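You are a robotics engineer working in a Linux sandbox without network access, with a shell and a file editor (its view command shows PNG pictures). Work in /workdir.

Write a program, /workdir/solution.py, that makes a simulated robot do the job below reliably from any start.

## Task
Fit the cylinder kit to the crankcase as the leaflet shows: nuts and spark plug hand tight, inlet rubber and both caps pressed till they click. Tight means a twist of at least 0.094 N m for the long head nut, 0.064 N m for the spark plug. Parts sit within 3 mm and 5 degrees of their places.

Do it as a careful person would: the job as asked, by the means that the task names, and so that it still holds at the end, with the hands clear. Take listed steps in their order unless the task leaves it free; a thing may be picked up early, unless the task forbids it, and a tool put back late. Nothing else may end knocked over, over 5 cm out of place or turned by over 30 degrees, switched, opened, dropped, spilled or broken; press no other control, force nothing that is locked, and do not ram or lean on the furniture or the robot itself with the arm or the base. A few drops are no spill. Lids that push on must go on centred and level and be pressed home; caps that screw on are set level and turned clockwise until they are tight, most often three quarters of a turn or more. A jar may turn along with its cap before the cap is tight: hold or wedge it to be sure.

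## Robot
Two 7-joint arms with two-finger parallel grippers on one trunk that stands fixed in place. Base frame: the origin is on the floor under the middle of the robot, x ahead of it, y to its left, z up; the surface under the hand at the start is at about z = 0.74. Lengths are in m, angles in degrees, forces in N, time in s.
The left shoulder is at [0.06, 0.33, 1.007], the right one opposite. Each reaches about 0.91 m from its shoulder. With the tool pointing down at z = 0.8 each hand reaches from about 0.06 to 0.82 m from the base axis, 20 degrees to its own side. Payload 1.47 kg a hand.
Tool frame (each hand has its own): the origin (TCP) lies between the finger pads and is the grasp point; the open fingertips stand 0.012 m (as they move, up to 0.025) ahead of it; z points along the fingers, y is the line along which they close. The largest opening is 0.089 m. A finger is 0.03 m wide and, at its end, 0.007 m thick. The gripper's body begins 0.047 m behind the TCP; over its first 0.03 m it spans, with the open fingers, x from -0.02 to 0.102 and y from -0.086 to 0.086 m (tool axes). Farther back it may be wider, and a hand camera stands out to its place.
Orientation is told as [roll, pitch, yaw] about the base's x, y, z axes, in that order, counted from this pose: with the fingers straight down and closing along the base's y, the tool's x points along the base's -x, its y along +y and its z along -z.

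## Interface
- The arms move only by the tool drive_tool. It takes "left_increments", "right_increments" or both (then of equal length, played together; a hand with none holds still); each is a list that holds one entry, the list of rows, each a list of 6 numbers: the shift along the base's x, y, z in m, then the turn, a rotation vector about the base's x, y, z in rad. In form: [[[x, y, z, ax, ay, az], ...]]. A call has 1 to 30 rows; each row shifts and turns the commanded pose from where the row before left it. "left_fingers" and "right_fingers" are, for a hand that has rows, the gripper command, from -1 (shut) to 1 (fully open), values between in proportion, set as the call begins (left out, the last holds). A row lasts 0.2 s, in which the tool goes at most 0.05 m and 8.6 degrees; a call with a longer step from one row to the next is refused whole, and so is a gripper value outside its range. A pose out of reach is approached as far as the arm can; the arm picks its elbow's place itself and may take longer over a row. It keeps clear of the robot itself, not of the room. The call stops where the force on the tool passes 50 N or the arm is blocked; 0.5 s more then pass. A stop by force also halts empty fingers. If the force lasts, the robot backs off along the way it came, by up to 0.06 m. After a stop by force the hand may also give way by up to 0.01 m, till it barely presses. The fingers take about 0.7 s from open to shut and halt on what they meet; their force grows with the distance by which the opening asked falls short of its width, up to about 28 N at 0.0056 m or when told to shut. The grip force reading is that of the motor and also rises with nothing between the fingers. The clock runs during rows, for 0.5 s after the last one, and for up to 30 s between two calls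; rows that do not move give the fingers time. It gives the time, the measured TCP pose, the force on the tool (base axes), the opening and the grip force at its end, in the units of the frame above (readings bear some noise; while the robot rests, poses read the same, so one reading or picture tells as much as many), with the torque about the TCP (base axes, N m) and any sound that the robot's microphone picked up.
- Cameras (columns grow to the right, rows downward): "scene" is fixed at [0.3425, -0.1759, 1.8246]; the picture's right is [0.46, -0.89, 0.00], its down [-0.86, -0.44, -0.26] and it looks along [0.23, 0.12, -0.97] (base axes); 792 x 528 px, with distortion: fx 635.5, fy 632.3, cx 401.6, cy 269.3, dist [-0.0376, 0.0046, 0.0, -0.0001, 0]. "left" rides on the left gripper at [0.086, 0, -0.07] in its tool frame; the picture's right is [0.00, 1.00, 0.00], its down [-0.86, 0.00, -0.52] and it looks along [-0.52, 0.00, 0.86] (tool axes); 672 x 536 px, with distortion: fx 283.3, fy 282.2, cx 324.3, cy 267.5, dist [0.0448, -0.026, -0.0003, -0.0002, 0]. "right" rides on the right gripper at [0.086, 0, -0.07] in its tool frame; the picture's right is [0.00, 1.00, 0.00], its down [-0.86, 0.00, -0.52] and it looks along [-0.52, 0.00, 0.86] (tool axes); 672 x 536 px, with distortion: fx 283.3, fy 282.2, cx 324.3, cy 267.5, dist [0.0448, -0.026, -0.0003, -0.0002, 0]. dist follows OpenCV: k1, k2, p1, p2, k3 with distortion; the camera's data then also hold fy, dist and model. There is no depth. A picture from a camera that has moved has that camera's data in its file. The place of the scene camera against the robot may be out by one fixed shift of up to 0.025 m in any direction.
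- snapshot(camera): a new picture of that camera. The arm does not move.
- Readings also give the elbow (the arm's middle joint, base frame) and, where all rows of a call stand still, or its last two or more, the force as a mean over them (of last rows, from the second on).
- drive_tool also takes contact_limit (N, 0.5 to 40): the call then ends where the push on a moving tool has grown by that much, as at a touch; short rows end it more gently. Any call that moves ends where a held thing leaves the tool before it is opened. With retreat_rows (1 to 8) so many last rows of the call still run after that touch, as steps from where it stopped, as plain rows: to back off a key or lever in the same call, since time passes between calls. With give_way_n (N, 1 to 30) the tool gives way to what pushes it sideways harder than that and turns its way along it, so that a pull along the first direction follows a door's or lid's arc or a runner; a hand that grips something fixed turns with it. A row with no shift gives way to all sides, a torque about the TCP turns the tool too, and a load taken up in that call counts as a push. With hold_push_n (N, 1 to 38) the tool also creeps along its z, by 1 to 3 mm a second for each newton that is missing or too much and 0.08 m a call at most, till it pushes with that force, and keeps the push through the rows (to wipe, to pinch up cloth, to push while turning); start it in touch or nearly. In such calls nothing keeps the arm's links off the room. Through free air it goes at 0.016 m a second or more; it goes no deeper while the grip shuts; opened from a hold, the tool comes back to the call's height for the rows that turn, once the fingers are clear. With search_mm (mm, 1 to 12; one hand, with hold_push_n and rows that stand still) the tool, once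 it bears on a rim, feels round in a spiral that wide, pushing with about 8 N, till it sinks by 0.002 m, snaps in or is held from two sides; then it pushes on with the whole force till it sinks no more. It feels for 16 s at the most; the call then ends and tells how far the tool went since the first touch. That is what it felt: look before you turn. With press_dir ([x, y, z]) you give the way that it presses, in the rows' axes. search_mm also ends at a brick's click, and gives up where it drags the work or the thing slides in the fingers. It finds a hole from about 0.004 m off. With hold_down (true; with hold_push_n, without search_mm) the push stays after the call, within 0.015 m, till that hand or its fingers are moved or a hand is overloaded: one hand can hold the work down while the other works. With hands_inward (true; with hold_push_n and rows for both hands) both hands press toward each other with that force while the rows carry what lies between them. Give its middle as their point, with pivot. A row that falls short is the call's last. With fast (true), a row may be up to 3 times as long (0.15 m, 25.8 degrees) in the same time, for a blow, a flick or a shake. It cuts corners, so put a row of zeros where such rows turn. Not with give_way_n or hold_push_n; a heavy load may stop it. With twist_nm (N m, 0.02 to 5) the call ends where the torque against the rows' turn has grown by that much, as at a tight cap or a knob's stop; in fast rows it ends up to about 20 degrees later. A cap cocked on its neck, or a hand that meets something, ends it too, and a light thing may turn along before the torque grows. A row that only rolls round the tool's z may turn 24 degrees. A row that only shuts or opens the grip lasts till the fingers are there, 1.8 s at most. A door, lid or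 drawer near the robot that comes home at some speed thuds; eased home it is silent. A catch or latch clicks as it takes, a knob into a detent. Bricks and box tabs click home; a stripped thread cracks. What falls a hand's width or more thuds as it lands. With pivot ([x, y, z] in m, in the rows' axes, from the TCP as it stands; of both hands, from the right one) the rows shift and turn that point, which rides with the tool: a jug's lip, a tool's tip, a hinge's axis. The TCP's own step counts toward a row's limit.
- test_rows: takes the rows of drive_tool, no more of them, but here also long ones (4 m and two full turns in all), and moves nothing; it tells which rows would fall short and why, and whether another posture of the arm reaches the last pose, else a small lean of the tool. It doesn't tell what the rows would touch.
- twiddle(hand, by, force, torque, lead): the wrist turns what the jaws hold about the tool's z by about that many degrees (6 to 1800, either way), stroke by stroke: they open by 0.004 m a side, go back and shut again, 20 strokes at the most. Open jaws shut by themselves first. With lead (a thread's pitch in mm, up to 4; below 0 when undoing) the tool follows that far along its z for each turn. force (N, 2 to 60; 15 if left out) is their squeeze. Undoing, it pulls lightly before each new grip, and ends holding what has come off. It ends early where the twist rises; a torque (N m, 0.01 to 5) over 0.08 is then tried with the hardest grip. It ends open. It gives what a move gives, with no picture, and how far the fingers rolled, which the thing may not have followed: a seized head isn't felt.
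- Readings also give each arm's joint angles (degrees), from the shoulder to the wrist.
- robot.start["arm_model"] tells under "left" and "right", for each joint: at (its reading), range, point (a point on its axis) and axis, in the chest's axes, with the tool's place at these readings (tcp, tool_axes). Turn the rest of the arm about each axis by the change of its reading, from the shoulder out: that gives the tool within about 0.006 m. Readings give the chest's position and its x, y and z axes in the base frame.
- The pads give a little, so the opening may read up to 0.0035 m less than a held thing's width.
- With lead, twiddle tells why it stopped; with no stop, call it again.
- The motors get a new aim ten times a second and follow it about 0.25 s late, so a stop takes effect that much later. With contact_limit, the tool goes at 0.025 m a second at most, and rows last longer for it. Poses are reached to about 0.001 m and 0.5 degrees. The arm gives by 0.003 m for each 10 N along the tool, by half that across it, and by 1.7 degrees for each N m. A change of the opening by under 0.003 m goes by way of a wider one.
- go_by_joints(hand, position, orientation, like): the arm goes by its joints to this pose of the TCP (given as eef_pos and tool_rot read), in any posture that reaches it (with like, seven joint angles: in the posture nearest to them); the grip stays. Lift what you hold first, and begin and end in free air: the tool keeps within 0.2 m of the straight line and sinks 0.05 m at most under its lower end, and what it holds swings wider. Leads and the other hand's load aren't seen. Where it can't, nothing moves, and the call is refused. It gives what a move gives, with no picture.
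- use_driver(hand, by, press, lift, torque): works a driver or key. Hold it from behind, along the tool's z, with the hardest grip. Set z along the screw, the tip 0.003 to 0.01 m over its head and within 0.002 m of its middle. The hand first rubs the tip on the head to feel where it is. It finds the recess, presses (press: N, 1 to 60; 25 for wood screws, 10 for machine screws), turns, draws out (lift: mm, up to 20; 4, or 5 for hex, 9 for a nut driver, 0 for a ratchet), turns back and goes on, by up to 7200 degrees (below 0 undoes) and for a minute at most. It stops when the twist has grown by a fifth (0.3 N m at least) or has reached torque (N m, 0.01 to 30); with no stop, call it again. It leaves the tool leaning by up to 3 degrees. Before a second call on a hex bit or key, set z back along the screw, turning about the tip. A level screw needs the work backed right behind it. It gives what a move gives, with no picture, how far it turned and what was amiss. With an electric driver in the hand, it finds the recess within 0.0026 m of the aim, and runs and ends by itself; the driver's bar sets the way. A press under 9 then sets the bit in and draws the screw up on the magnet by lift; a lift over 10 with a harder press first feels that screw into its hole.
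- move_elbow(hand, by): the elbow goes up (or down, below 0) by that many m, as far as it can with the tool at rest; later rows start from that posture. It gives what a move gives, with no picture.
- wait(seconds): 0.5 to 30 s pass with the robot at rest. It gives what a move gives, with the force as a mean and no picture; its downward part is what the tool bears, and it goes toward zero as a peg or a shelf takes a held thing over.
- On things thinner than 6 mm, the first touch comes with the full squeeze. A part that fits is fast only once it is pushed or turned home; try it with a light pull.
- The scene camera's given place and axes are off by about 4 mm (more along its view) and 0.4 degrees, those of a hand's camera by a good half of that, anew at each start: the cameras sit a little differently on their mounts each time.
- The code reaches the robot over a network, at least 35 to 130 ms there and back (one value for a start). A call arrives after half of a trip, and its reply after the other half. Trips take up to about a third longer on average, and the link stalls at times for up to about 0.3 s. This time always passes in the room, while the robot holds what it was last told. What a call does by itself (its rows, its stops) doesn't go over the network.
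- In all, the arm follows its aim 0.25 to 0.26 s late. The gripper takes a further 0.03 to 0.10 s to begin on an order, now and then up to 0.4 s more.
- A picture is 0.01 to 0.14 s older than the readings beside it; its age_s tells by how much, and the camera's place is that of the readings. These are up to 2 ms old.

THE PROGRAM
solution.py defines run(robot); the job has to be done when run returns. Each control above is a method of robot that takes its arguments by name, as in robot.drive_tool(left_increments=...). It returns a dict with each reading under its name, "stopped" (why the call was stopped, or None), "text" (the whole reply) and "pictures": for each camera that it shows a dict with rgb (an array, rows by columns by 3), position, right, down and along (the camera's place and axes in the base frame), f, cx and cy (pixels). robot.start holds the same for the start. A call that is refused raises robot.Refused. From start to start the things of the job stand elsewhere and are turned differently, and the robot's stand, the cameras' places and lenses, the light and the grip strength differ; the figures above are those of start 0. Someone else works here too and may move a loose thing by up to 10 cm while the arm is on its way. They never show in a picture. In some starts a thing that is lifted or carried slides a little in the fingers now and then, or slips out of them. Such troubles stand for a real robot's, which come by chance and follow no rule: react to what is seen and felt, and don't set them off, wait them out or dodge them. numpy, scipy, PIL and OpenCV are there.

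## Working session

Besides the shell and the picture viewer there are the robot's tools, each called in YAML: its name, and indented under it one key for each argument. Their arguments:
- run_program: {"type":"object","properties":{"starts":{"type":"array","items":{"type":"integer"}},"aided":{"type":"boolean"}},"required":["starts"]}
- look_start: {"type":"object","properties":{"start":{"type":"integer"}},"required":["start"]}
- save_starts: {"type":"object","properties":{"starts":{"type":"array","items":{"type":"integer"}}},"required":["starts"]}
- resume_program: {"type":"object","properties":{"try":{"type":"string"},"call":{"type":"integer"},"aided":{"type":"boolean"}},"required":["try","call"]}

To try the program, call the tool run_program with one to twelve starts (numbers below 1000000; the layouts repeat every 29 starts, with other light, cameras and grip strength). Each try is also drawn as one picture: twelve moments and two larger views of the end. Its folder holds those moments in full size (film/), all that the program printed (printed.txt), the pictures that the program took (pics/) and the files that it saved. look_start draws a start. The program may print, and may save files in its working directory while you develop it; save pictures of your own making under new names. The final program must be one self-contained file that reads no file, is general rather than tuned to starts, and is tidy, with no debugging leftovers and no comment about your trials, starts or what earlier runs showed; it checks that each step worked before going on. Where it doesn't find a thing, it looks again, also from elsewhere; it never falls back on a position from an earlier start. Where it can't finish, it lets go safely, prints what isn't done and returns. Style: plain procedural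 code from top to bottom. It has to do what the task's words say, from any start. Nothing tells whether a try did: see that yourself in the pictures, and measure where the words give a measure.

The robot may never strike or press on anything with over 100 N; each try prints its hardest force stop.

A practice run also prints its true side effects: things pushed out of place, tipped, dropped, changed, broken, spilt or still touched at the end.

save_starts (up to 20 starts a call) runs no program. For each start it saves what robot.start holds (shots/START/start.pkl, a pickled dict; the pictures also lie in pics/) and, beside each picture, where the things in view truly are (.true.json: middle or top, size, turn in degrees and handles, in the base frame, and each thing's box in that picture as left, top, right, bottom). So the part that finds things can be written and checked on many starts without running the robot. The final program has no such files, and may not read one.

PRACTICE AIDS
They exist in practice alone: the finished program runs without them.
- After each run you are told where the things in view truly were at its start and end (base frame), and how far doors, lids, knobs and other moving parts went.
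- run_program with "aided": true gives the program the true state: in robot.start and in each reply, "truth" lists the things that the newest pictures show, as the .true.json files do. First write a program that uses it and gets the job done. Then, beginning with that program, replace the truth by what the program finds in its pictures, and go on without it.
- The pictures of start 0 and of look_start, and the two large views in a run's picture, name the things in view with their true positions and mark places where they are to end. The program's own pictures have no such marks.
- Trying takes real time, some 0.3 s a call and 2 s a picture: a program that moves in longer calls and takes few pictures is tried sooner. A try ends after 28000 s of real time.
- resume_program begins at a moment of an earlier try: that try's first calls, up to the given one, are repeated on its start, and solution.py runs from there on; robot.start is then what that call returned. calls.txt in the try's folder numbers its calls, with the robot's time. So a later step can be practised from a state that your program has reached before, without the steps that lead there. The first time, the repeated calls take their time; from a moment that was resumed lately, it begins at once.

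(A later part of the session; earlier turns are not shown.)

```bash
cd /workdir; cat hook.py; cat x13.py; cat p1.py
```

```text
# ---- development hooks (not part of the solution)
import pickle, time, re
np.set_printoptions(precision=1,suppress=True,linewidth=200)
DEV=Record(f=None,n=0,tag='',save=True,calls=0)
def log(*a):
    if DEV.f is None: DEV.f=open('log.txt','w')
    print('%4.0f'%(ROBOT.now.get('clock',0) if ROBOT.now else 0),*a,file=DEV.f,flush=True)
def show(T): return '%s y%.0f t%.1f'%(np.round(T[:3,3]*1000,1),heading(T[:3,0]),angle(T[:3,2],Z))
def mmdeg(d): return d*np.repeat([1000,57.3],3)
def _wrap(name):
    def deco(f):
        orig=globals()[name]; globals()[name]=lambda *a,**k: f(orig,*a,**k)
    return deco
def _bare(i): return Record(name=i.name,T=i.T,score=i.score,on_crankcase=getattr(i,'on_crankcase',None))
def _state():
    return dict(fixtures={k:_bare(v) for k,v in WORLD.fixtures.items()},loose=[_bare(i) for i in WORLD.loose],fitted=[_bare(i) for i in WORLD.fitted],table=WORLD.table,mount=dict(MOUNT_ERROR),seen=dict(CRANKCASE_SEEN),tints=dict(TINTS),calls=DEV.calls)
@_wrap('photograph')
def _(o,hand):
    view=o(hand); DEV.n+=1; DEV.calls+=1; view.name='%03d'%DEV.n
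    ok,jpg=cv2.imencode('.png',view.rgb.astype(np.uint8),[cv2.IMWRITE_PNG_COMPRESSION,1]); L=LOAD[hand]
    st=_state(); st.pop('tints')
    pickle.dump(dict(png=jpg,hand=hand,given=view.given,focal=view.focal,centre=view.centre,dist=view.dist,width=opening(hand),mount=MOUNT_ERROR[hand],tag=DEV.tag,state=st,load=L and (L.item.name,L.T,L.hold)),open(view.name+'.pkl','wb'))
    return view
@_wrap('call')
def _(o,control,**a):
    DEV.calls+=1; open('last.txt','w').write('%s %d %s %s'%(time.ctime(),DEV.calls,control,a))
    try: return o(control,**a)
    finally:
        t=ROBOT.now['text']; st=ROBOT.now['stopped']; h=re.findall(r'heard: [^\n]*',t)
        if h or (st and 'as much as was asked' not in st and 'search_mm' not in a and control!='twiddle'): log('   !',control,h,(st or '')[:110])
        if control=='twiddle': log('   twiddle',ROBOT.now.get('fingers rolled'),ROBOT.now.get('strokes'),(st or '')[:70],'z %.1f'%((tool(a['hand'])[2,3]-DECK)*1000))
@_wrap('travel')
def _(o,hand,goal,width=None):
    try: o(hand,goal,width)
    finally:
        j,st,el,wr=posture(hand,tool(hand)); e=np.array(ROBOT.now[hand+'_elbow'])-el; m=difference(goal,tool(hand))
        if np.linalg.norm(e)>0.12 or ROBOT.now['stopped'] or not arrived(hand,goal):
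            log('   travel',hand,(goal[:3,3]*1000).round(),'miss',mmdeg(m),'elbow off %.0f'%(np.linalg.norm(e)*1000),np.array(ROBOT.now[hand+'_joint angles']).round(),j.round())
@_wrap('survey')
def _(o):
    o(); log('survey',' '.join('%s %.2f'%(k[:5],v.score) for k,v in WORLD.fixtures.items()),'|',' '.join('%s %.0f'%(i.name.split()[-1][:4],i.score*100) for i in WORLD.loose),'| missing',[n for n in KINDS if missing(n)],'| L-R',mmdeg(difference(CRANKCASE_SEEN['left'],CRANKCASE_SEEN['right']))[[0,1,2,5]])
@_wrap('search')
def _(o,name):
    n=DEV.n; o(name); log('  search',name,'views',n+1,DEV.n,'missing',[n for n in KINDS if missing(n)])
@_wrap('look_round')
def _(o,hand,point):
    n=DEV.n; o(hand,point); log('  search near views',n+1,DEV.n,'missing',[n for n in KINDS if missing(n)])
@_wrap('fit_part')
def _(o,step):
    k=[i for i,s in enumerate(STEPS) if s is step][0]; log('==',k,step.name,'call',DEV.calls); pickle.dump(_state(),open('state%02d.pk'%k,'wb')); o(step)
@_wrap('look_closely')
def _(o,item,hand,yaw):
    o(item,hand,yaw); new=[i for i in WORLD.loose if i.name==item.name][-1:]
    log('  look',item.name[-6:],hand[0],'#%d'%DEV.n,'was %.2f'%item.score,*['now %.2f %s moved %s'%(i.score,show(i.T),(middle(i)-middle(item))*1000) for i in new],'LOST' if WORLD.lost else '')
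@_wrap('still_there')
def _(o,item,view,screens):
    DEV.still=rated(item.name, fit(item.shape, item.T, [view], (0.3,) * 6, (1.5, 1), screens), [view]).score; return o(item,view,screens)
@_wrap('take_up')
def _(o,plan):
    DEV.still=-1; h=plan.hand; tl=lambda T: angle((T@plan.hold.tool)[:3,2],-Z)
    log('  plan',h[0],'hold',plan.key[1],'cost %.1f tilt %.0f>%.0f'%(plan.cost,tl(plan.take.T),tl(plan.leave.T)),'rise %.0f'%(plan.leave.rise*1e3) if plan.direct else 'STAGE '+show(plan.leave.T))
    try: o(plan)
    finally:
        L=LOAD[h]; log('  take #%d still %.2f w %.1f'%(DEV.n,DEV.still,opening(h)*1000),*(['shift',(L.origin[:3,3]-plan.take.T[:3,3])*1000,'off',mmdeg(difference(L.T@L.hold.tool,np.eye(4)))[[0,2,4]]] if L else []))
@_wrap('check_load')
def _(o,hand):
    a=LOAD[hand].T; v=o(hand)
    if a is not LOAD[hand].T: log('  load #%d SLID'%DEV.n,mmdeg(difference(LOAD[hand].T,a))[[0,1,2,4]],'w %.1f'%(opening(hand)*1000))
    return v
@_wrap('seat_of')
def _(o,step,hand,view=None):
    T=o(step,hand,view)
    if view:
        DEV.seat=T
    return T
def _where(hand):
    return '%s F %s'%((held(hand)[:3,3]-DEV.seat[:3,3])*1000,force(hand)) if LOAD[hand] and hasattr(DEV,'seat') else ''
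@_wrap('lower')
def _(o,hand,depth,push,pace=MM):
    r=o(hand,depth,push,pace); log('   lower %.0f'%(depth*1000),'STOP' if r else '',_where(hand)); return r
@_wrap('feel_in')
def _(o,hand,push):
    r=o(hand,push); log('   feel',_where(hand),(ROBOT.now['stopped'] or '')[30:70]); return r
@_wrap('bob')
def _(o,hand,miss,back,play):
    n=DEV.calls; m=miss()*1e3; o(hand,miss,back,play)
    if DEV.calls>n: log('   bob',DEV.calls-n,m,miss()*1e3)
DEV.t0=time.time(); DEV.limit=80*60
@_wrap('advance')
def _(o,step,tried):
    if time.time()-DEV.t0>DEV.limit: tried['attempts']=99; raise Trouble('DEV out of real time')
    return o(step,tried)
@_wrap('holding')
def _(o,hand):
    r=o(hand)
    if not r: log('   not holding: w %.1f grip %.1f'%(opening(hand)*1e3,ROBOT.now[hand+'_grasp_force']))
    return r
@_wrap('press_home')
def _(o,step,item,n):
    log('  PRESS',step.name,ROBOT.clicks,n)
    try: o(step,item,n)
    except Trouble as t: log('  PRESS FAILED',t); raise
@_wrap('bear_down')
def _(o,hand,push):
    z=tool(hand)[2,3]; o(hand,push); log('   bear',push,'dz %.1f'%((tool(hand)[2,3]-z)*1000),_where(hand) or force(hand),'clicks',ROBOT.clicks)
@_wrap('sighted')
def _(o,step,seat,views):
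    f=o(step,seat,views); log('  sight #%d n%d %.2f'%(DEV.n,len(views),f.score),(f.T[:3,3]-seat[:3,3])*1000,'tilt %.1f'%angle(f.T[:3,2],Z),'ok' if seated(step,f,seat) else 'NOT SEATED'); return f
@_wrap('put_in')
def _(o,step,plan):
    r=o(step,plan)
    if not r: log('  NOT FAST')
    return r
_print=print
def print(*a,**k):
    if 'file' not in k: log('PRINT',*a)
    else: _print(*a,**k)
def restore(path):
    s=pickle.load(open(path,'rb')); shapes={'crankcase':CRANKCASE,'left board':LEFT_BOARD,'right board':RIGHT_BOARD,'leaflet':LEAFLET,**{k:v.shape for k,v in KINDS.items()}}
    def full(b):
        t=thing(b.name,shapes[b.name],b.T,b.score); t.on_crankcase=b.on_crankcase; return t
    WORLD.fixtures={k:full(v) for k,v in s['fixtures'].items()}; WORLD.loose=list(map(full,s['loose'])); WORLD.fitted=list(map(full,s['fitted'])); WORLD.table=s['table']
    MOUNT_ERROR.update(s['mount']); CRANKCASE_SEEN.update(s['seen']); TINTS.update(s['tints']); DEV.calls=s['calls']

# ---- dev batch: go on after a failed step
@_wrap('fit_part')
def _(o,step):
    try: o(step)
    except Trouble as t:
        log('FAILED STEP',step.name)
        if step.name in ('barrel','head'): raise
        for it in [i for i in WORLD.loose if i.name==step.name][:not missing(step.name)]:
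            forget(it); WORLD.fixtures['left %d'%len(WORLD.fitted)]=it
        it=thing(step.name,KINDS[step.name].shape,WORLD.fixtures['crankcase'].T@step.seat); it.on_crankcase=step.seat; WORLD.fitted.append(it); WORLD.lost=None
# planner dry run on w/N.pkl
from dev import *
def load(s):
    Wd,M=pickle.load(open(f'w/{s}.pkl','rb')); WORLD.fixtures,WORLD.table,WORLD.fitted=Wd.fixtures,Wd.table,[]
    WORLD.loose=[thing(i.name,KINDS[i.name].shape,i.T) for i in Wd.loose]
    for n,i in enumerate(WORLD.loose):
        T,lean=settled(i)
        if lean<(7 if KINDS[i.name].size<.03 else 2.5): WORLD.loose[n]=thing(i.name,i.shape,T)
def tilt(T,h): return angle((T@h.tool)[:3,2],-Z)
def do(p):
    forget(p.item); h=p.hold
    o='%s%.1f'%(p.hand[0].upper(),p.cost)+('*' if type(p.key[1]) is tuple else '')+('/%.0f,%.0f'%(tilt(p.take.T,h),tilt(p.leave.T,h)) if max(tilt(p.take.T,h),tilt(p.leave.T,h))>9 else '')
    if p.direct: return o+('^%.0f'%(p.leave.rise*1e3) if p.leave.rise>0 else '')
    WORLD.loose.append(thing(p.item.name,p.item.shape,p.leave.T)); return o+'>'
if __name__=='__main__':
  for s in map(int,sys.argv[1:]):
    load(s); t=time.time(); out=[]
    for hop in range(4):
        p=best_plan(filter(shut_in,WORLD.loose),Counter())
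        if not p: break
        out.append('EARLY[%s]%s'%(p.item.name,do(p)))
    for st in STEPS:
        k=KINDS[st.name]; o=st.name.split()[-1][:3]+':'
        for hop in range(5):
            items=[i for i in WORLD.loose if i.name==st.name]; p=best_plan(items,Counter())
            if not promising(p):
                p=best_plan([b for i in items for b in in_the_way(i)],Counter()) or p
                if p: o+='[%s]'%p.item.name
            if not p:
                o+='FAIL' if items else '-'; forget(items[0] if items else None); break
            o+=do(p)
            if p.direct: break
        else: o+='LOOP'; forget(next(i for i in WORLD.loose if i.name==st.name))
        WORLD.fitted.append(thing(st.name,k.shape,WORLD.fixtures['crankcase'].T@st.seat)); out+=[o] if '>' in o or not p or p.cost>4 else []
    print(s,'%.0fs'%(time.time()-t),' '.join(out),flush=True)
```

```bash
cd /workdir; cat src/a_geom.py src/b_parts.py src/c_fit.py
```

```text
from collections import Counter
from contextlib import suppress
from functools import lru_cache, partial
from itertools import product, takewhile
from types import SimpleNamespace as Record

import cv2
import numpy as np
from scipy.linalg import block_diag, eigvalsh
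from scipy.spatial.transform import Rotation

MM = 0.001
X, Y, Z = np.eye(3)


# ---------------------------------------------------------------- poses

def unit(v):
    return v / np.maximum(np.linalg.norm(v, axis=-1, keepdims=True), 1e-12)


def dot(a, b):
    return (a * b).sum(-1)


def turn(axis, degrees):
    return Rotation.from_rotvec(np.radians(degrees) * unit(np.asarray(axis, float))).as_matrix()


def pose(position=(0, 0, 0), axes=np.eye(3)):
    T = np.eye(4)
    T[:3, :3], T[:3, 3] = axes, position
    return T


def inverse(T):
    return pose(-T[:3, :3].T @ T[:3, 3], T[:3, :3].T)


def carry(T, points):
    return np.asarray(points) @ T[:3, :3].T + T[:3, 3]


def shifted(T, by):
    return pose(T[:3, 3] + by, T[:3, :3])


def nudged(T, step):
    """T shifted by step[:3] and turned about its origin by the rotation vector step[3:]."""
    return pose(T[:3, 3] + step[:3], Rotation.from_rotvec(step[3:]).as_matrix() @ T[:3, :3])


def difference(T, start):
    """The step for which nudged(start, step) is T."""
    spin = Rotation.from_matrix(T[:3, :3] @ start[:3, :3].T).as_rotvec()
    return np.r_[T[:3, 3] - start[:3, 3], spin]


def angle(a, b):
    return np.degrees(np.arccos(np.clip(dot(unit(a), unit(b)), -1, 1)))


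def heading(v):
    return np.degrees(np.arctan2(v[..., 1], v[..., 0]))


def wrap(degrees, period=360):
    return (degrees + period / 2) % period - period / 2


# ---------------------------------------------------------------- shapes (sizes in mm)
# A shape is a set of convex hulls, each with its planes and corners, and points along the edges.

def circle(diameter, x=0, y=0):
    n = 16 if diameter < 12 else 24 if diameter < 30 else 40
    a = 2 * np.pi * (np.arange(n) + 0.5) / n
    return diameter / (1 + np.cos(np.pi / n)) * np.c_[np.cos(a), np.sin(a)] + [x, y]


def hexagon(across_flats):
    a = np.radians(np.arange(0, 360, 60))
    return across_flats / np.sqrt(3) * np.c_[np.cos(a), np.sin(a)]


def oblong(length, width, x=0, y=0, corner=0):
    n = 5 if corner else 1
    a = np.radians((np.arange(4)[:, None] * 90 + np.linspace(0, 90, n)).ravel())
    signs = np.repeat([[1, 1], [-1, 1], [-1, -1], [1, -1]], n, 0)
    return signs * [length / 2 - corner, width / 2 - corner] + corner * np.c_[np.cos(a), np.sin(a)] + [x, y]


def edge_points(a, b, n0, n1, sharp):
    """Points along the edges a-b, each with its direction and the normals of the faces that meet there."""
    counts = np.ceil(np.linalg.norm(b - a, axis=1) / (2.03 * MM)).astype(int)
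    i = np.repeat(np.arange(len(a)), counts)
    along = (np.arange(len(i)) - (np.cumsum(counts) - counts)[i] + 0.5) / counts[i]
    return np.c_[a[i] + along[:, None] * (b - a)[i], unit(b - a)[i], n0[i], n1[i], sharp[i]]


def solid(*levels, creases=True):
    """A body through convex outlines, given as outline, height, outline, height... from below."""
    rings = MM * np.array([np.c_[o, np.full(len(o), z)] for o, z in zip(levels[::2], levels[1::2])])
    ahead = np.roll(rings, -1, 1)
    sides = unit(np.cross(ahead[1:] - rings[:-1], rings[1:] - ahead[:-1]))
    faces = np.concatenate([0 * sides[:1] - Z, sides, 0 * sides[:1] + Z])
    a, b, n0, n1 = (np.concatenate([u.reshape(-1, 3), v.reshape(-1, 3)]) for u, v in (
        (rings, rings[:-1]), (ahead, rings[1:]), (faces[:-1], sides), (faces[1:], np.roll(sides, 1, 1))))
    layers = [(n, low, high) for n, low, high in zip(sides, rings, rings[1:]) if high[0, 2] > low[0, 2]]
    return Record(edges=edge_points(a, b, n0, n1, creases & (angle(n0, n1) > 40)),
                  hulls=[np.vstack([np.c_[n, dot(n, low)], [0, 0, -1, -low[0, 2]], [0, 0, 1, high[0, 2]]])
                         for n, low, high in layers],
                  corners=[np.vstack([low, high]) for _, low, high in layers])


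def prism(outline, low, high, creases=True):
    return solid(outline, low, outline, high, creases=creases)


def turned(*profile, creases=True):
    """A round body, given as diameter, height, diameter, height... from below."""
    outline = circle(max(profile[::2])) / max(profile[::2])
    return solid(*[v if i % 2 else v * outline for i, v in enumerate(profile)], creases=creases)


def rim(outline, height, facing=1):
    """The edge of a hole in a face that looks up (or down)."""
    a = MM * np.c_[outline, np.full(len(outline), height)]
    n = 0 * a + facing * Z
    return Record(edges=edge_points(a, np.roll(a, -1, 0), n, n, np.ones(len(a))), hulls=[], corners=[])


def placed(shape, T):
    R, p = T[:3, :3], T[:3, 3]
    edges = shape.edges.copy()
    edges[:, :12] = (edges[:, :12].reshape(-1, 4, 3) @ R.T).reshape(-1, 12)
    edges[:, :3] += p
    hulls = [np.c_[h[:, :3] @ R.T, h[:, 3] + h[:, :3] @ R.T @ p] for h in shape.hulls]
    return Record(edges=edges, hulls=hulls, corners=[carry(T, c) for c in shape.corners])


def joined(*shapes):
    return Record(edges=np.vstack([s.edges for s in shapes]), hulls=[h for s in shapes for h in s.hulls],
                  corners=[c for s in shapes for c in s.corners])


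def hidden(points, eye, hulls, skin=0.2 * MM):
    """Which points one of the convex hulls hides from the eye."""
    if not hulls or not len(points):
        return np.zeros(len(points), bool)
    planes = np.vstack(hulls).astype(np.float32)
    starts = np.cumsum([0] + [len(h) for h in hulls[:-1]])
    here = planes[:, :3] @ points.T.astype(np.float32) - planes[:, 3:] + np.float32(skin)
    there = planes[:, :3] @ np.float32(eye)[:, None] - planes[:, 3:] + np.float32(skin)
    rise = there - here
    crossing = -here / np.where(rise == 0, np.float32(1e-12), rise)
    enter = np.maximum.reduceat(np.where(rise < 0, crossing, 0), starts)
    leave = np.minimum.reduceat(np.where(rise >= 0, crossing, 1), starts)
    return (enter < leave).any(0)
# ---------------------------------------------------------------- the kit (sizes in mm)

TABLE, BOARD, DECK = 0.740, 0.749, 0.832
STUDS = [(23, 23), (-23, -23), (23, -23), (-23, 23)]      # the first two take the dowels
STUD_TOP, PORT_X, PORT_TOP = 93.6, 82, -16
SIDEWAYS = turn(X, 90)
DOWN = np.diag([-1.0, 1.0, -1.0])                         # the tool's axes with the fingers straight down


def fingertip(width):
    """How far the fingertips stand ahead of the TCP at that opening."""
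    return np.sqrt(0.055 ** 2 - (width / 2 - 0.009) ** 2) - 0.030


def plain(shape):
    """The shape as something that only hides what lies behind it."""
    return Record(edges=shape.edges[:0], hulls=shape.hulls, corners=shape.corners)


def holes(diameter, height, facing=1):
    return [rim(circle(diameter, x, y), height, facing) for x, y in STUDS]


def washer_shape(outside, inside, height):
    return joined(prism(circle(outside), 0, height), rim(circle(inside), height), rim(circle(inside), 0, -1))


CRANKCASE = joined(
    prism(oblong(189, 139, 28), -92, -80), prism(oblong(72, 70.4, corner=6.4), -17, 0),
    rim(circle(47), 0), prism(circle(37.4), 3, 44), *[prism(circle(5.1, x, y), 0, STUD_TOP, False) for x, y in STUDS],
    prism(oblong(53.7, 44.1, PORT_X), -41, PORT_TOP), rim(oblong(27, 21, PORT_X), PORT_TOP),
    plain(prism(oblong(78, 68), -80, -17)), plain(prism(oblong(76, 48, 72), -80, -26)),
    plain(placed(turned(58, 0, 58, 56), pose([0, 0, -46 * MM], SIDEWAYS))),
    plain(placed(turned(20, -62, 20, 64), pose([0, 0, -46 * MM], SIDEWAYS))))

BARREL = joined(
    prism(oblong(89.6, 83.8, corner=11.6), 15, 66), plain(prism(oblong(56, 56), 5, 16)), prism(oblong(61, 61, corner=4), 0, 7),
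    prism(circle(45.3), -15, 0), prism(circle(44.6), 66, 68.5), rim(circle(40.2), 68.5),
    *holes(9.4, 66), *holes(9.6, 0, -1),
    placed(joined(turned(30.5, 20, 30.5, 56, 33.5, 56, 33.5, 61), rim(circle(21.5), 61)), pose([0, 0, 27.5 * MM], SIDEWAYS)))

HEAD = joined(
    prism(oblong(89.4, 83.4, corner=11.6), 0, 14), prism(circle(25.8), 14, 25.6), rim(circle(15.3), 25.6), *holes(7.6, 14),
    *[prism(oblong(2.2, length, side * x), 14, 25.5) for side in (1, -1) for x, length in ((35, 71.3), (42.4, 61.3))],
    *[prism(oblong(2.2, 23.5, x, y), 14, 25.5) for x in (-11, -3.7, 3.7, 11) for y in (-28.8, 28.8)])

LEFT_BOARD = joined(
    prism(oblong(280, 220), -9, 0), prism(oblong(22, 28, 105, 62), 0, 8), prism(oblong(32, 36, 43, 62), 0, 26),
    prism(circle(38, 45, -45), 0, 10), *[prism(circle(4.4, -108, y), 0, 5) for y in (40, 78)],
    *[plain(prism(oblong(4, 28, x, 63), 0, 7.5)) for x in (-58, -12)],
    *[plain(prism(oblong(4, 52, x, -51), 0, 7.5)) for x in (-112, -58)])

RIGHT_BOARD = joined(
    prism(oblong(280, 220), -9, 0), *[prism(oblong(70, 4, 75, y), 0, 6) for y in (12, 78)],
    prism(oblong(23, 23, -5, -70), 0, 14), prism(circle(10.4, 60, -70), 0, 12),
    *[prism(circle(4.3, -62, y), 0, 7) for y in (78, 36, -6, -48)],
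    *[plain(prism(circle(6, -108, y), 0, 12)) for y in (78, 36, -6, -48)])

HOLDERS = {'base gasket': [('left board', -85, -51)], 'head gasket': [('left board', -35, 63)],
           'washer': [('right board', -108, y) for y in (78, 36, -6, -48)]}      # they lie 8 mm over the board

LEAFLET = joined(placed(prism(oblong(3, 420, 1.5), 2, 302), pose([0, 0, 3.5 * MM], turn(Y, 30))),
                 plain(prism(oblong(160, 420, 85), 0, 4)))


def hold(width, height, pitches=(0,), pad=0, aside=0, spins=(0,), cost=0, grazes=False):
    """Ways to hold a part across that width. The point of the fingertips' edge that is pad from its middle lies
    at that height of the part and aside of its axis, while the tool leans by a pitch, one way or the other.
    grazes: the fingertips slide on what the part lies on."""
    found = []
    for spin, pitch, side in product(spins, pitches, (1, -1)):
        if side > 0 or pitch or pad or aside:
            axes = turn(Y, -side * pitch) @ DOWN
            tcp = np.array([-side * aside, 0, height]) * MM - axes @ [side * pad * MM, 0, fingertip(width * MM)]
            found.append(Record(tool=pose(axes=turn(Z, spin)) @ pose(tcp, axes), width=width * MM, cost=cost,
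                                straight=pitch < 5 and not (pad or aside), grazes=grazes))
    return found


def graze(width):
    """Ways to hold a thin part that lies flat: only the corners of the pads get down far enough."""
    return hold(width, 0.8, (25, 38), 15.2, cost=4, grazes=True)


def kind(shape, colour, size, symmetry, rests, *holds, count=1, filled=0.7):
    """symmetry: the turn about its axis after which it looks the same. rests: how else than upright it may lie.
    filled: how much of its outline shows its colour."""
    return Record(shape=shape, colour=colour, size=size * MM, symmetry=symmetry, rests=[np.eye(3), *rests],
                  holds=sum(holds, []), count=count, filled=filled)


ROUND, LYING, ON_FLAT = 15, turn(Y, 90), turn(Y, 90) @ turn(Z, 30)
KINDS = {
    'dowel': kind(
        washer_shape(9, 6.2, 15.6), 'brass', 10, ROUND, [LYING],
        hold(9, 7, (0, 15, 30, 45), 7), count=2, filled=0.4),
    'base gasket': kind(
        joined(prism(oblong(61, 61, corner=3), 0, 1.5), rim(circle(47.2), 1.5), *holes(10.1, 1.5)), 'mint', 66, 90, [],
        hold(61, -3), hold(61, -2.5, (15, 30, 45), 6, 12), graze(61), filled=0.2),
    'barrel': kind(
        BARREL, 'steel', 80, 360, [LYING],
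        hold(83.8, 45, spins=(0, 180)), hold(83.8, 46, (15, 30), spins=(0, 180)),
        hold(83.8, 42, (35, 45, 55), 0, 12, (0, 180))),
    'head gasket': kind(
        washer_shape(55, 45.8, 1.5), 'copper', 60, ROUND, [],
        hold(55, -2), hold(55, -2, (15, 30), 9), graze(55), filled=0.25),
    'head': kind(
        HEAD, 'steel', 80, 180, [],
        hold(25.8, 16, spins=[90]), hold(25.8, 18.5, (15, 30), 9, spins=[90]), hold(83.4, 7, (0, 15, 30, 45), 7, cost=1)),
    'washer': kind(
        washer_shape(14.8, 7.2, 1.6), 'steel', 15, ROUND, [turn(X, 48), turn(X, 68)],
        hold(14.8, -2.2, (30, 40), 12), hold(14.8, -1.5, cost=2), graze(14.8), count=4),
    'nut': kind(
        joined(prism(circle(13), 0, 9), prism(hexagon(13), 9, 26.7), rim(circle(6.5), 0, -1)), 'zinc', 15, 60, [ON_FLAT],
        hold(13, 14.5), hold(13, 14, (15, 30, 45), 7), hold(15, 14.5, spins=[30], cost=2),
        hold(13, 14.5, (1.5, 3), cost=3), count=4),
    'spark plug': kind(
        joined(prism(circle(13.5), 0, 12.5), prism(hexagon(20.9), 12.5, 22.7),
               turned(18, 22.7, 16, 27.5, 12, 27.5, 12, 54.5, 8.3, 56.6, 6.3, 56.6, 6.3, 63.8)), 'steel', 24, 60,
        [turn(Y, 7.6) @ ON_FLAT],
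        hold(12, 35, spins=(0, 15, 30, 45)), hold(12, 38, (15, 35, 55), spins=(0, 30)), hold(12, 35, [3], cost=3)),
    'plug cap': kind(
        turned(20.7, 0, 20.7, 29.5, 17.7, 33.3, 17.7, 43, 9.8, 49.8), 'red', 22, ROUND, [LYING],
        hold(20.7, 12), hold(20.7, 17, (15, 35, 55))),
    'reed block': kind(
        joined(prism(oblong(46, 38), 0, 7.5), rim(oblong(19.2, 13), 7.5),
               solid(oblong(25, 3.3), -24.5, oblong(26, 20), -3.5, oblong(26, 20), 0)),
        'black', 40, 180, [turn(X, 54.7), turn(Y, 66.8)],
        hold(38, 1.5, [0], 0, 10), hold(38, 0, (15, 30, 45), 7, 5), hold(46, 1.5, spins=[90], cost=1)),
    'inlet rubber': kind(
        joined(prism(oblong(46, 37.5), 0, 3.4), turned(29.2, 3.4, 29.2, 31.9, 26.2, 33.4), rim(circle(21.2), 33.4),
               prism(circle(29.6), 11, 18.2), prism(oblong(18, 12), -6.8, 0)),
        'black', 40, 180, [turn(X, 28), turn(Y, 26), turn(X, 98), turn(Y, 106)],
        hold(29.2, 12, spins=range(0, 180, 15)), hold(29.2, 14, (15, 35, 55), 4, spins=range(0, 180, 30))),
    'inlet cap': kind(
        prism(circle(34.6), 0, 11.9), 'yellow', 34, ROUND, [],
        hold(34.6, 3), hold(34.6, 4, (15, 30), 10)),
}


def step(name, x, y, seat, entry, drop=0, guide=None, thread=None, clicks=0, push=5, play=0, proud=0):
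    """Where a part goes on the crankcase. entry: the height of the part at which it may first touch.
    drop: how far it may be left to slide home. guide: the part that it must be in line with, if not the crankcase.
    thread: pitch, twist and the height at which it takes. clicks: how many parts have clicked once it has.
    push: the force with which it is put in. play: how far aside it may be when it is let go, if nothing guides it yet.
    proud: how high it may hang on the studs, out of the fingers' reach, for a later part to press it home."""
    return Record(name=name, seat=pose(np.array([x, y, seat]) * MM), entry=(entry - seat) * MM, drop=drop * MM,
                  guide=guide, thread=thread, clicks=clicks, push=push, play=play * MM, proud=proud * MM)


STEPS = [*[step('dowel', x, y, -6, STUD_TOP, 70, push=3, proud=7) for x, y in STUDS[:2]],
         step('base gasket', 0, 0, 0, STUD_TOP, 62, push=3, play=0.5, proud=14),
         step('barrel', 0, 0, 1.8, STUD_TOP, push=6),
         step('head gasket', 0, 0, 68, STUD_TOP, 8, 'barrel', push=3, play=0.4),
         step('head', 0, 0, 70, STUD_TOP, push=6),
         *[step('washer', x, y, 84, STUD_TOP, 16, push=2, proud=9) for x, y in STUDS],
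         *[step('nut', x, y, 85.4, STUD_TOP, thread=Record(pitch=1, twist=0.15, start=5.9 * MM), push=3) for x, y in STUDS],
         step('spark plug', 0, 0, 84.6, 95.6, 0, 'head', Record(pitch=1.25, twist=0.12, start=9.1 * MM), push=3),
         step('plug cap', 0, 0, 119.5, 148.4, 0, 'head', clicks=1, push=8),
         step('reed block', PORT_X, 0, PORT_TOP, PORT_TOP + 24.5, 6, push=4),
         step('inlet rubber', PORT_X, 0, -7.4, -1.5, 0, 'reed block', clicks=2, push=5),
         step('inlet cap', PORT_X, 0, 16.4, 26, 0, 'inlet rubber', clicks=3, push=3)]
# ---------------------------------------------------------------- pictures

CAMERA_MOUNT = pose([0.086, 0, -0.07], turn(Y, -31.16) @ turn(Z, 90))
MOUNT_ERROR = {'left': np.eye(4), 'right': np.eye(4)}


def make_view(picture, hand):
    rgb = picture['rgb'].astype(np.float32)
    smooth, light = cv2.GaussianBlur(rgb, (0, 0), 0.7), cv2.GaussianBlur(rgb, (0, 0), 5) + 20
    slopes = [cv2.Scharr(smooth, cv2.CV_32F, dx, 1 - dx, scale=1 / 32) / light for dx in (1, 0)]
    axes = Rotation.from_matrix(np.array([picture[k] for k in ('right', 'down', 'along')]).T).as_matrix()
    return Record(hand=hand, rgb=rgb, slopes=slopes, given=pose(picture['position'], axes),
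                  focal=np.array([picture['f'], picture['fy']]), centre=np.array([picture['cx'], picture['cy']]),
                  dist=np.array(picture['dist']))


def camera(view):
    return view.given @ MOUNT_ERROR[view.hand]


def pixels(view, points):
    """Where points, given in the camera's own axes, fall in the picture."""
    x, y = (points[..., i] / np.maximum(points[..., 2], 0.01) for i in (0, 1))
    k1, k2, p1, p2, k3 = view.dist
    r2 = np.minimum(x * x + y * y, 2.6)
    gain = 1 + r2 * (k1 + r2 * (k2 + r2 * k3))
    return view.centre + view.focal * np.stack([x * gain + 2 * p1 * x * y + p2 * (r2 + 2 * x * x),
                                                y * gain + 2 * p2 * x * y + p1 * (r2 + 2 * y * y)], -1)


def project(view, points):
    return pixels(view, carry(inverse(camera(view)), points))


def sight_lines(view, uv):
    K = np.array([[view.focal[0], 0, view.centre[0]], [0, view.focal[1], view.centre[1]], [0, 0, 1]])
    xy = cv2.undistortPoints(np.reshape(uv, (-1, 1, 2)).astype(float), K, view.dist)[:, 0]
    return unit(np.c_[xy, np.ones(len(xy))]) @ camera(view)[:3, :3].T


def in_picture(view, uv, margin=4):
    return ((uv > margin) & (uv < np.array(view.rgb.shape[1::-1]) - 1 - margin)).all(-1)


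def sample(image, uv):
    uv = uv.astype(np.float32)
    return cv2.remap(image, uv[..., 0], uv[..., 1], cv2.INTER_LINEAR, borderMode=cv2.BORDER_REPLICATE)


def visible_edges(shape, T, view, screens=(), most=700):
    """Row numbers of the shape's edge points that show in the view."""
    eye = camera(view)[:3, 3]
    own_eye = carry(inverse(T), eye)
    e = shape.edges
    sight = own_eye - e[:, :3]
    front0, front1 = dot(sight, e[:, 6:9]) > 0, dot(sight, e[:, 9:12]) > 0
    rows = np.flatnonzero((front0 != front1) | (front0 & (e[:, 12] > 0)))
    rows = rows[np.abs(dot(unit(sight[rows]), e[rows, 3:6])) < 0.985]
    rows = rows[in_picture(view, project(view, carry(T, e[rows, :3])))]
    if len(rows) > most:
        rows = rows[np.random.default_rng(0).permutation(len(rows))[:most]]
    rows = rows[~hidden(e[rows, :3], own_eye, shape.hulls)]
    return rows[~hidden(carry(T, e[rows, :3]), eye, [*view.gripper.hulls, *screens])]


def match_edges(view, edges, T, spread):
    """For each edge point: its place before the camera, its normal in the picture,
    how many pixels along that normal the best edge lies, and how well that one fits."""
    seen = inverse(camera(view)) @ T
    points = carry(seen, edges[:, :3])
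    uv = pixels(view, points)
    along = unit(pixels(view, points + 0.1 * MM * edges[:, 3:6] @ seen[:3, :3].T) - uv)
    normal = np.c_[-along[:, 1], along[:, 0]]
    reach = int(2.5 * spread + 2)
    steps = np.arange(-reach, reach + 1.0)
    gx, gy = (sample(s, uv[:, None] + steps[:, None] * normal[:, None]) for s in view.slopes)
    nx, ny = normal.T.astype(np.float32)[:, :, None, None]
    across, aside = gx * nx + gy * ny, gx * ny - gy * nx
    strength, slant = (np.sqrt(np.einsum('ijk,ijk->ij', g, g)) for g in (across, aside))
    before, middle, after = strength[:, :-2], strength[:, 1:-1], strength[:, 2:]
    offset = steps[1:-1] + 0.5 * (before - after) / np.minimum(before + after - 2 * middle, -1e-6)
    clear = np.maximum(middle - 1.5 * slant[:, 1:-1], 0) * (middle >= before) * (middle > after)
    merit = clear ** 2 / (clear ** 2 + 0.04 ** 2) * np.exp(-0.5 * (offset / spread) ** 2)
    best = np.arange(len(edges)), merit.argmax(1)
    return points, normal, np.where(merit[best] > 0, offset[best], 0), merit[best]


def fit(shape, T, views, slack, spreads=(4, 3, 2, 1.5, 1, 1, 1), screens=(), axes=np.eye(3), calibrate=False, most=700):
    """Moves the shape from T until its edges lie on those in the views. slack is how far it may plausibly
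    go along and about each of the axes (mm, degrees). Gives the pose, as score the share of
    the edges found (for the direction in which it is least), and as evidence how many more than by chance."""
    start, hand = T, views[0].hand
    slack = np.reshape([slack, (3, 3, 3, 0.4, 0.4, 0.4)][:1 + calibrate], (-1, 2, 3)) * [[MM], [np.radians(1)]]
    stiffness = block_diag(*[axes / s ** 2 @ axes.T for s in slack.reshape(-1, 3)])
    for i, spread in enumerate(spreads):
        if i % 3 == 0:
            shown = [shape.edges[visible_edges(shape, T, v, screens, most)] for v in views]
        H, evidence, found, sought = stiffness.copy(), 0, np.zeros((2, 2)), 4 * np.eye(2)
        g = -H @ np.r_[difference(T, start), difference(MOUNT_ERROR[hand], np.eye(4)) if calibrate else []]
        for view, edges in zip(views, shown):
            if len(edges):
                points, normal, offset, merit = match_edges(view, edges, T, spread)
                pull = normal * view.focal / points[:, 2:]
                pull = np.c_[pull, -dot(pull, points[:, :2]) / points[:, 2]]
                world = pull @ camera(view)[:3, :3].T
                J = np.c_[world, np.cross(edges[:, :3] @ T[:3, :3].T, world)]
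                if calibrate:
                    J = np.c_[J, -pull, -np.cross(points, pull)]
                weighted = J.T * merit / (2 + spread ** 2)
                H += weighted @ J
                g += weighted @ offset
                evidence += (merit - 0.25).sum()
                across = unit(world[:, :2])
                found, sought = found + across.T * merit @ across, sought + across.T @ across
        step = np.linalg.solve(H, g)
        T = nudged(T, step[:6])
        if calibrate:
            MOUNT_ERROR[hand] = nudged(MOUNT_ERROR[hand], step[6:])
    return Record(T=T, score=eigvalsh(found, sought)[0], evidence=evidence)
```

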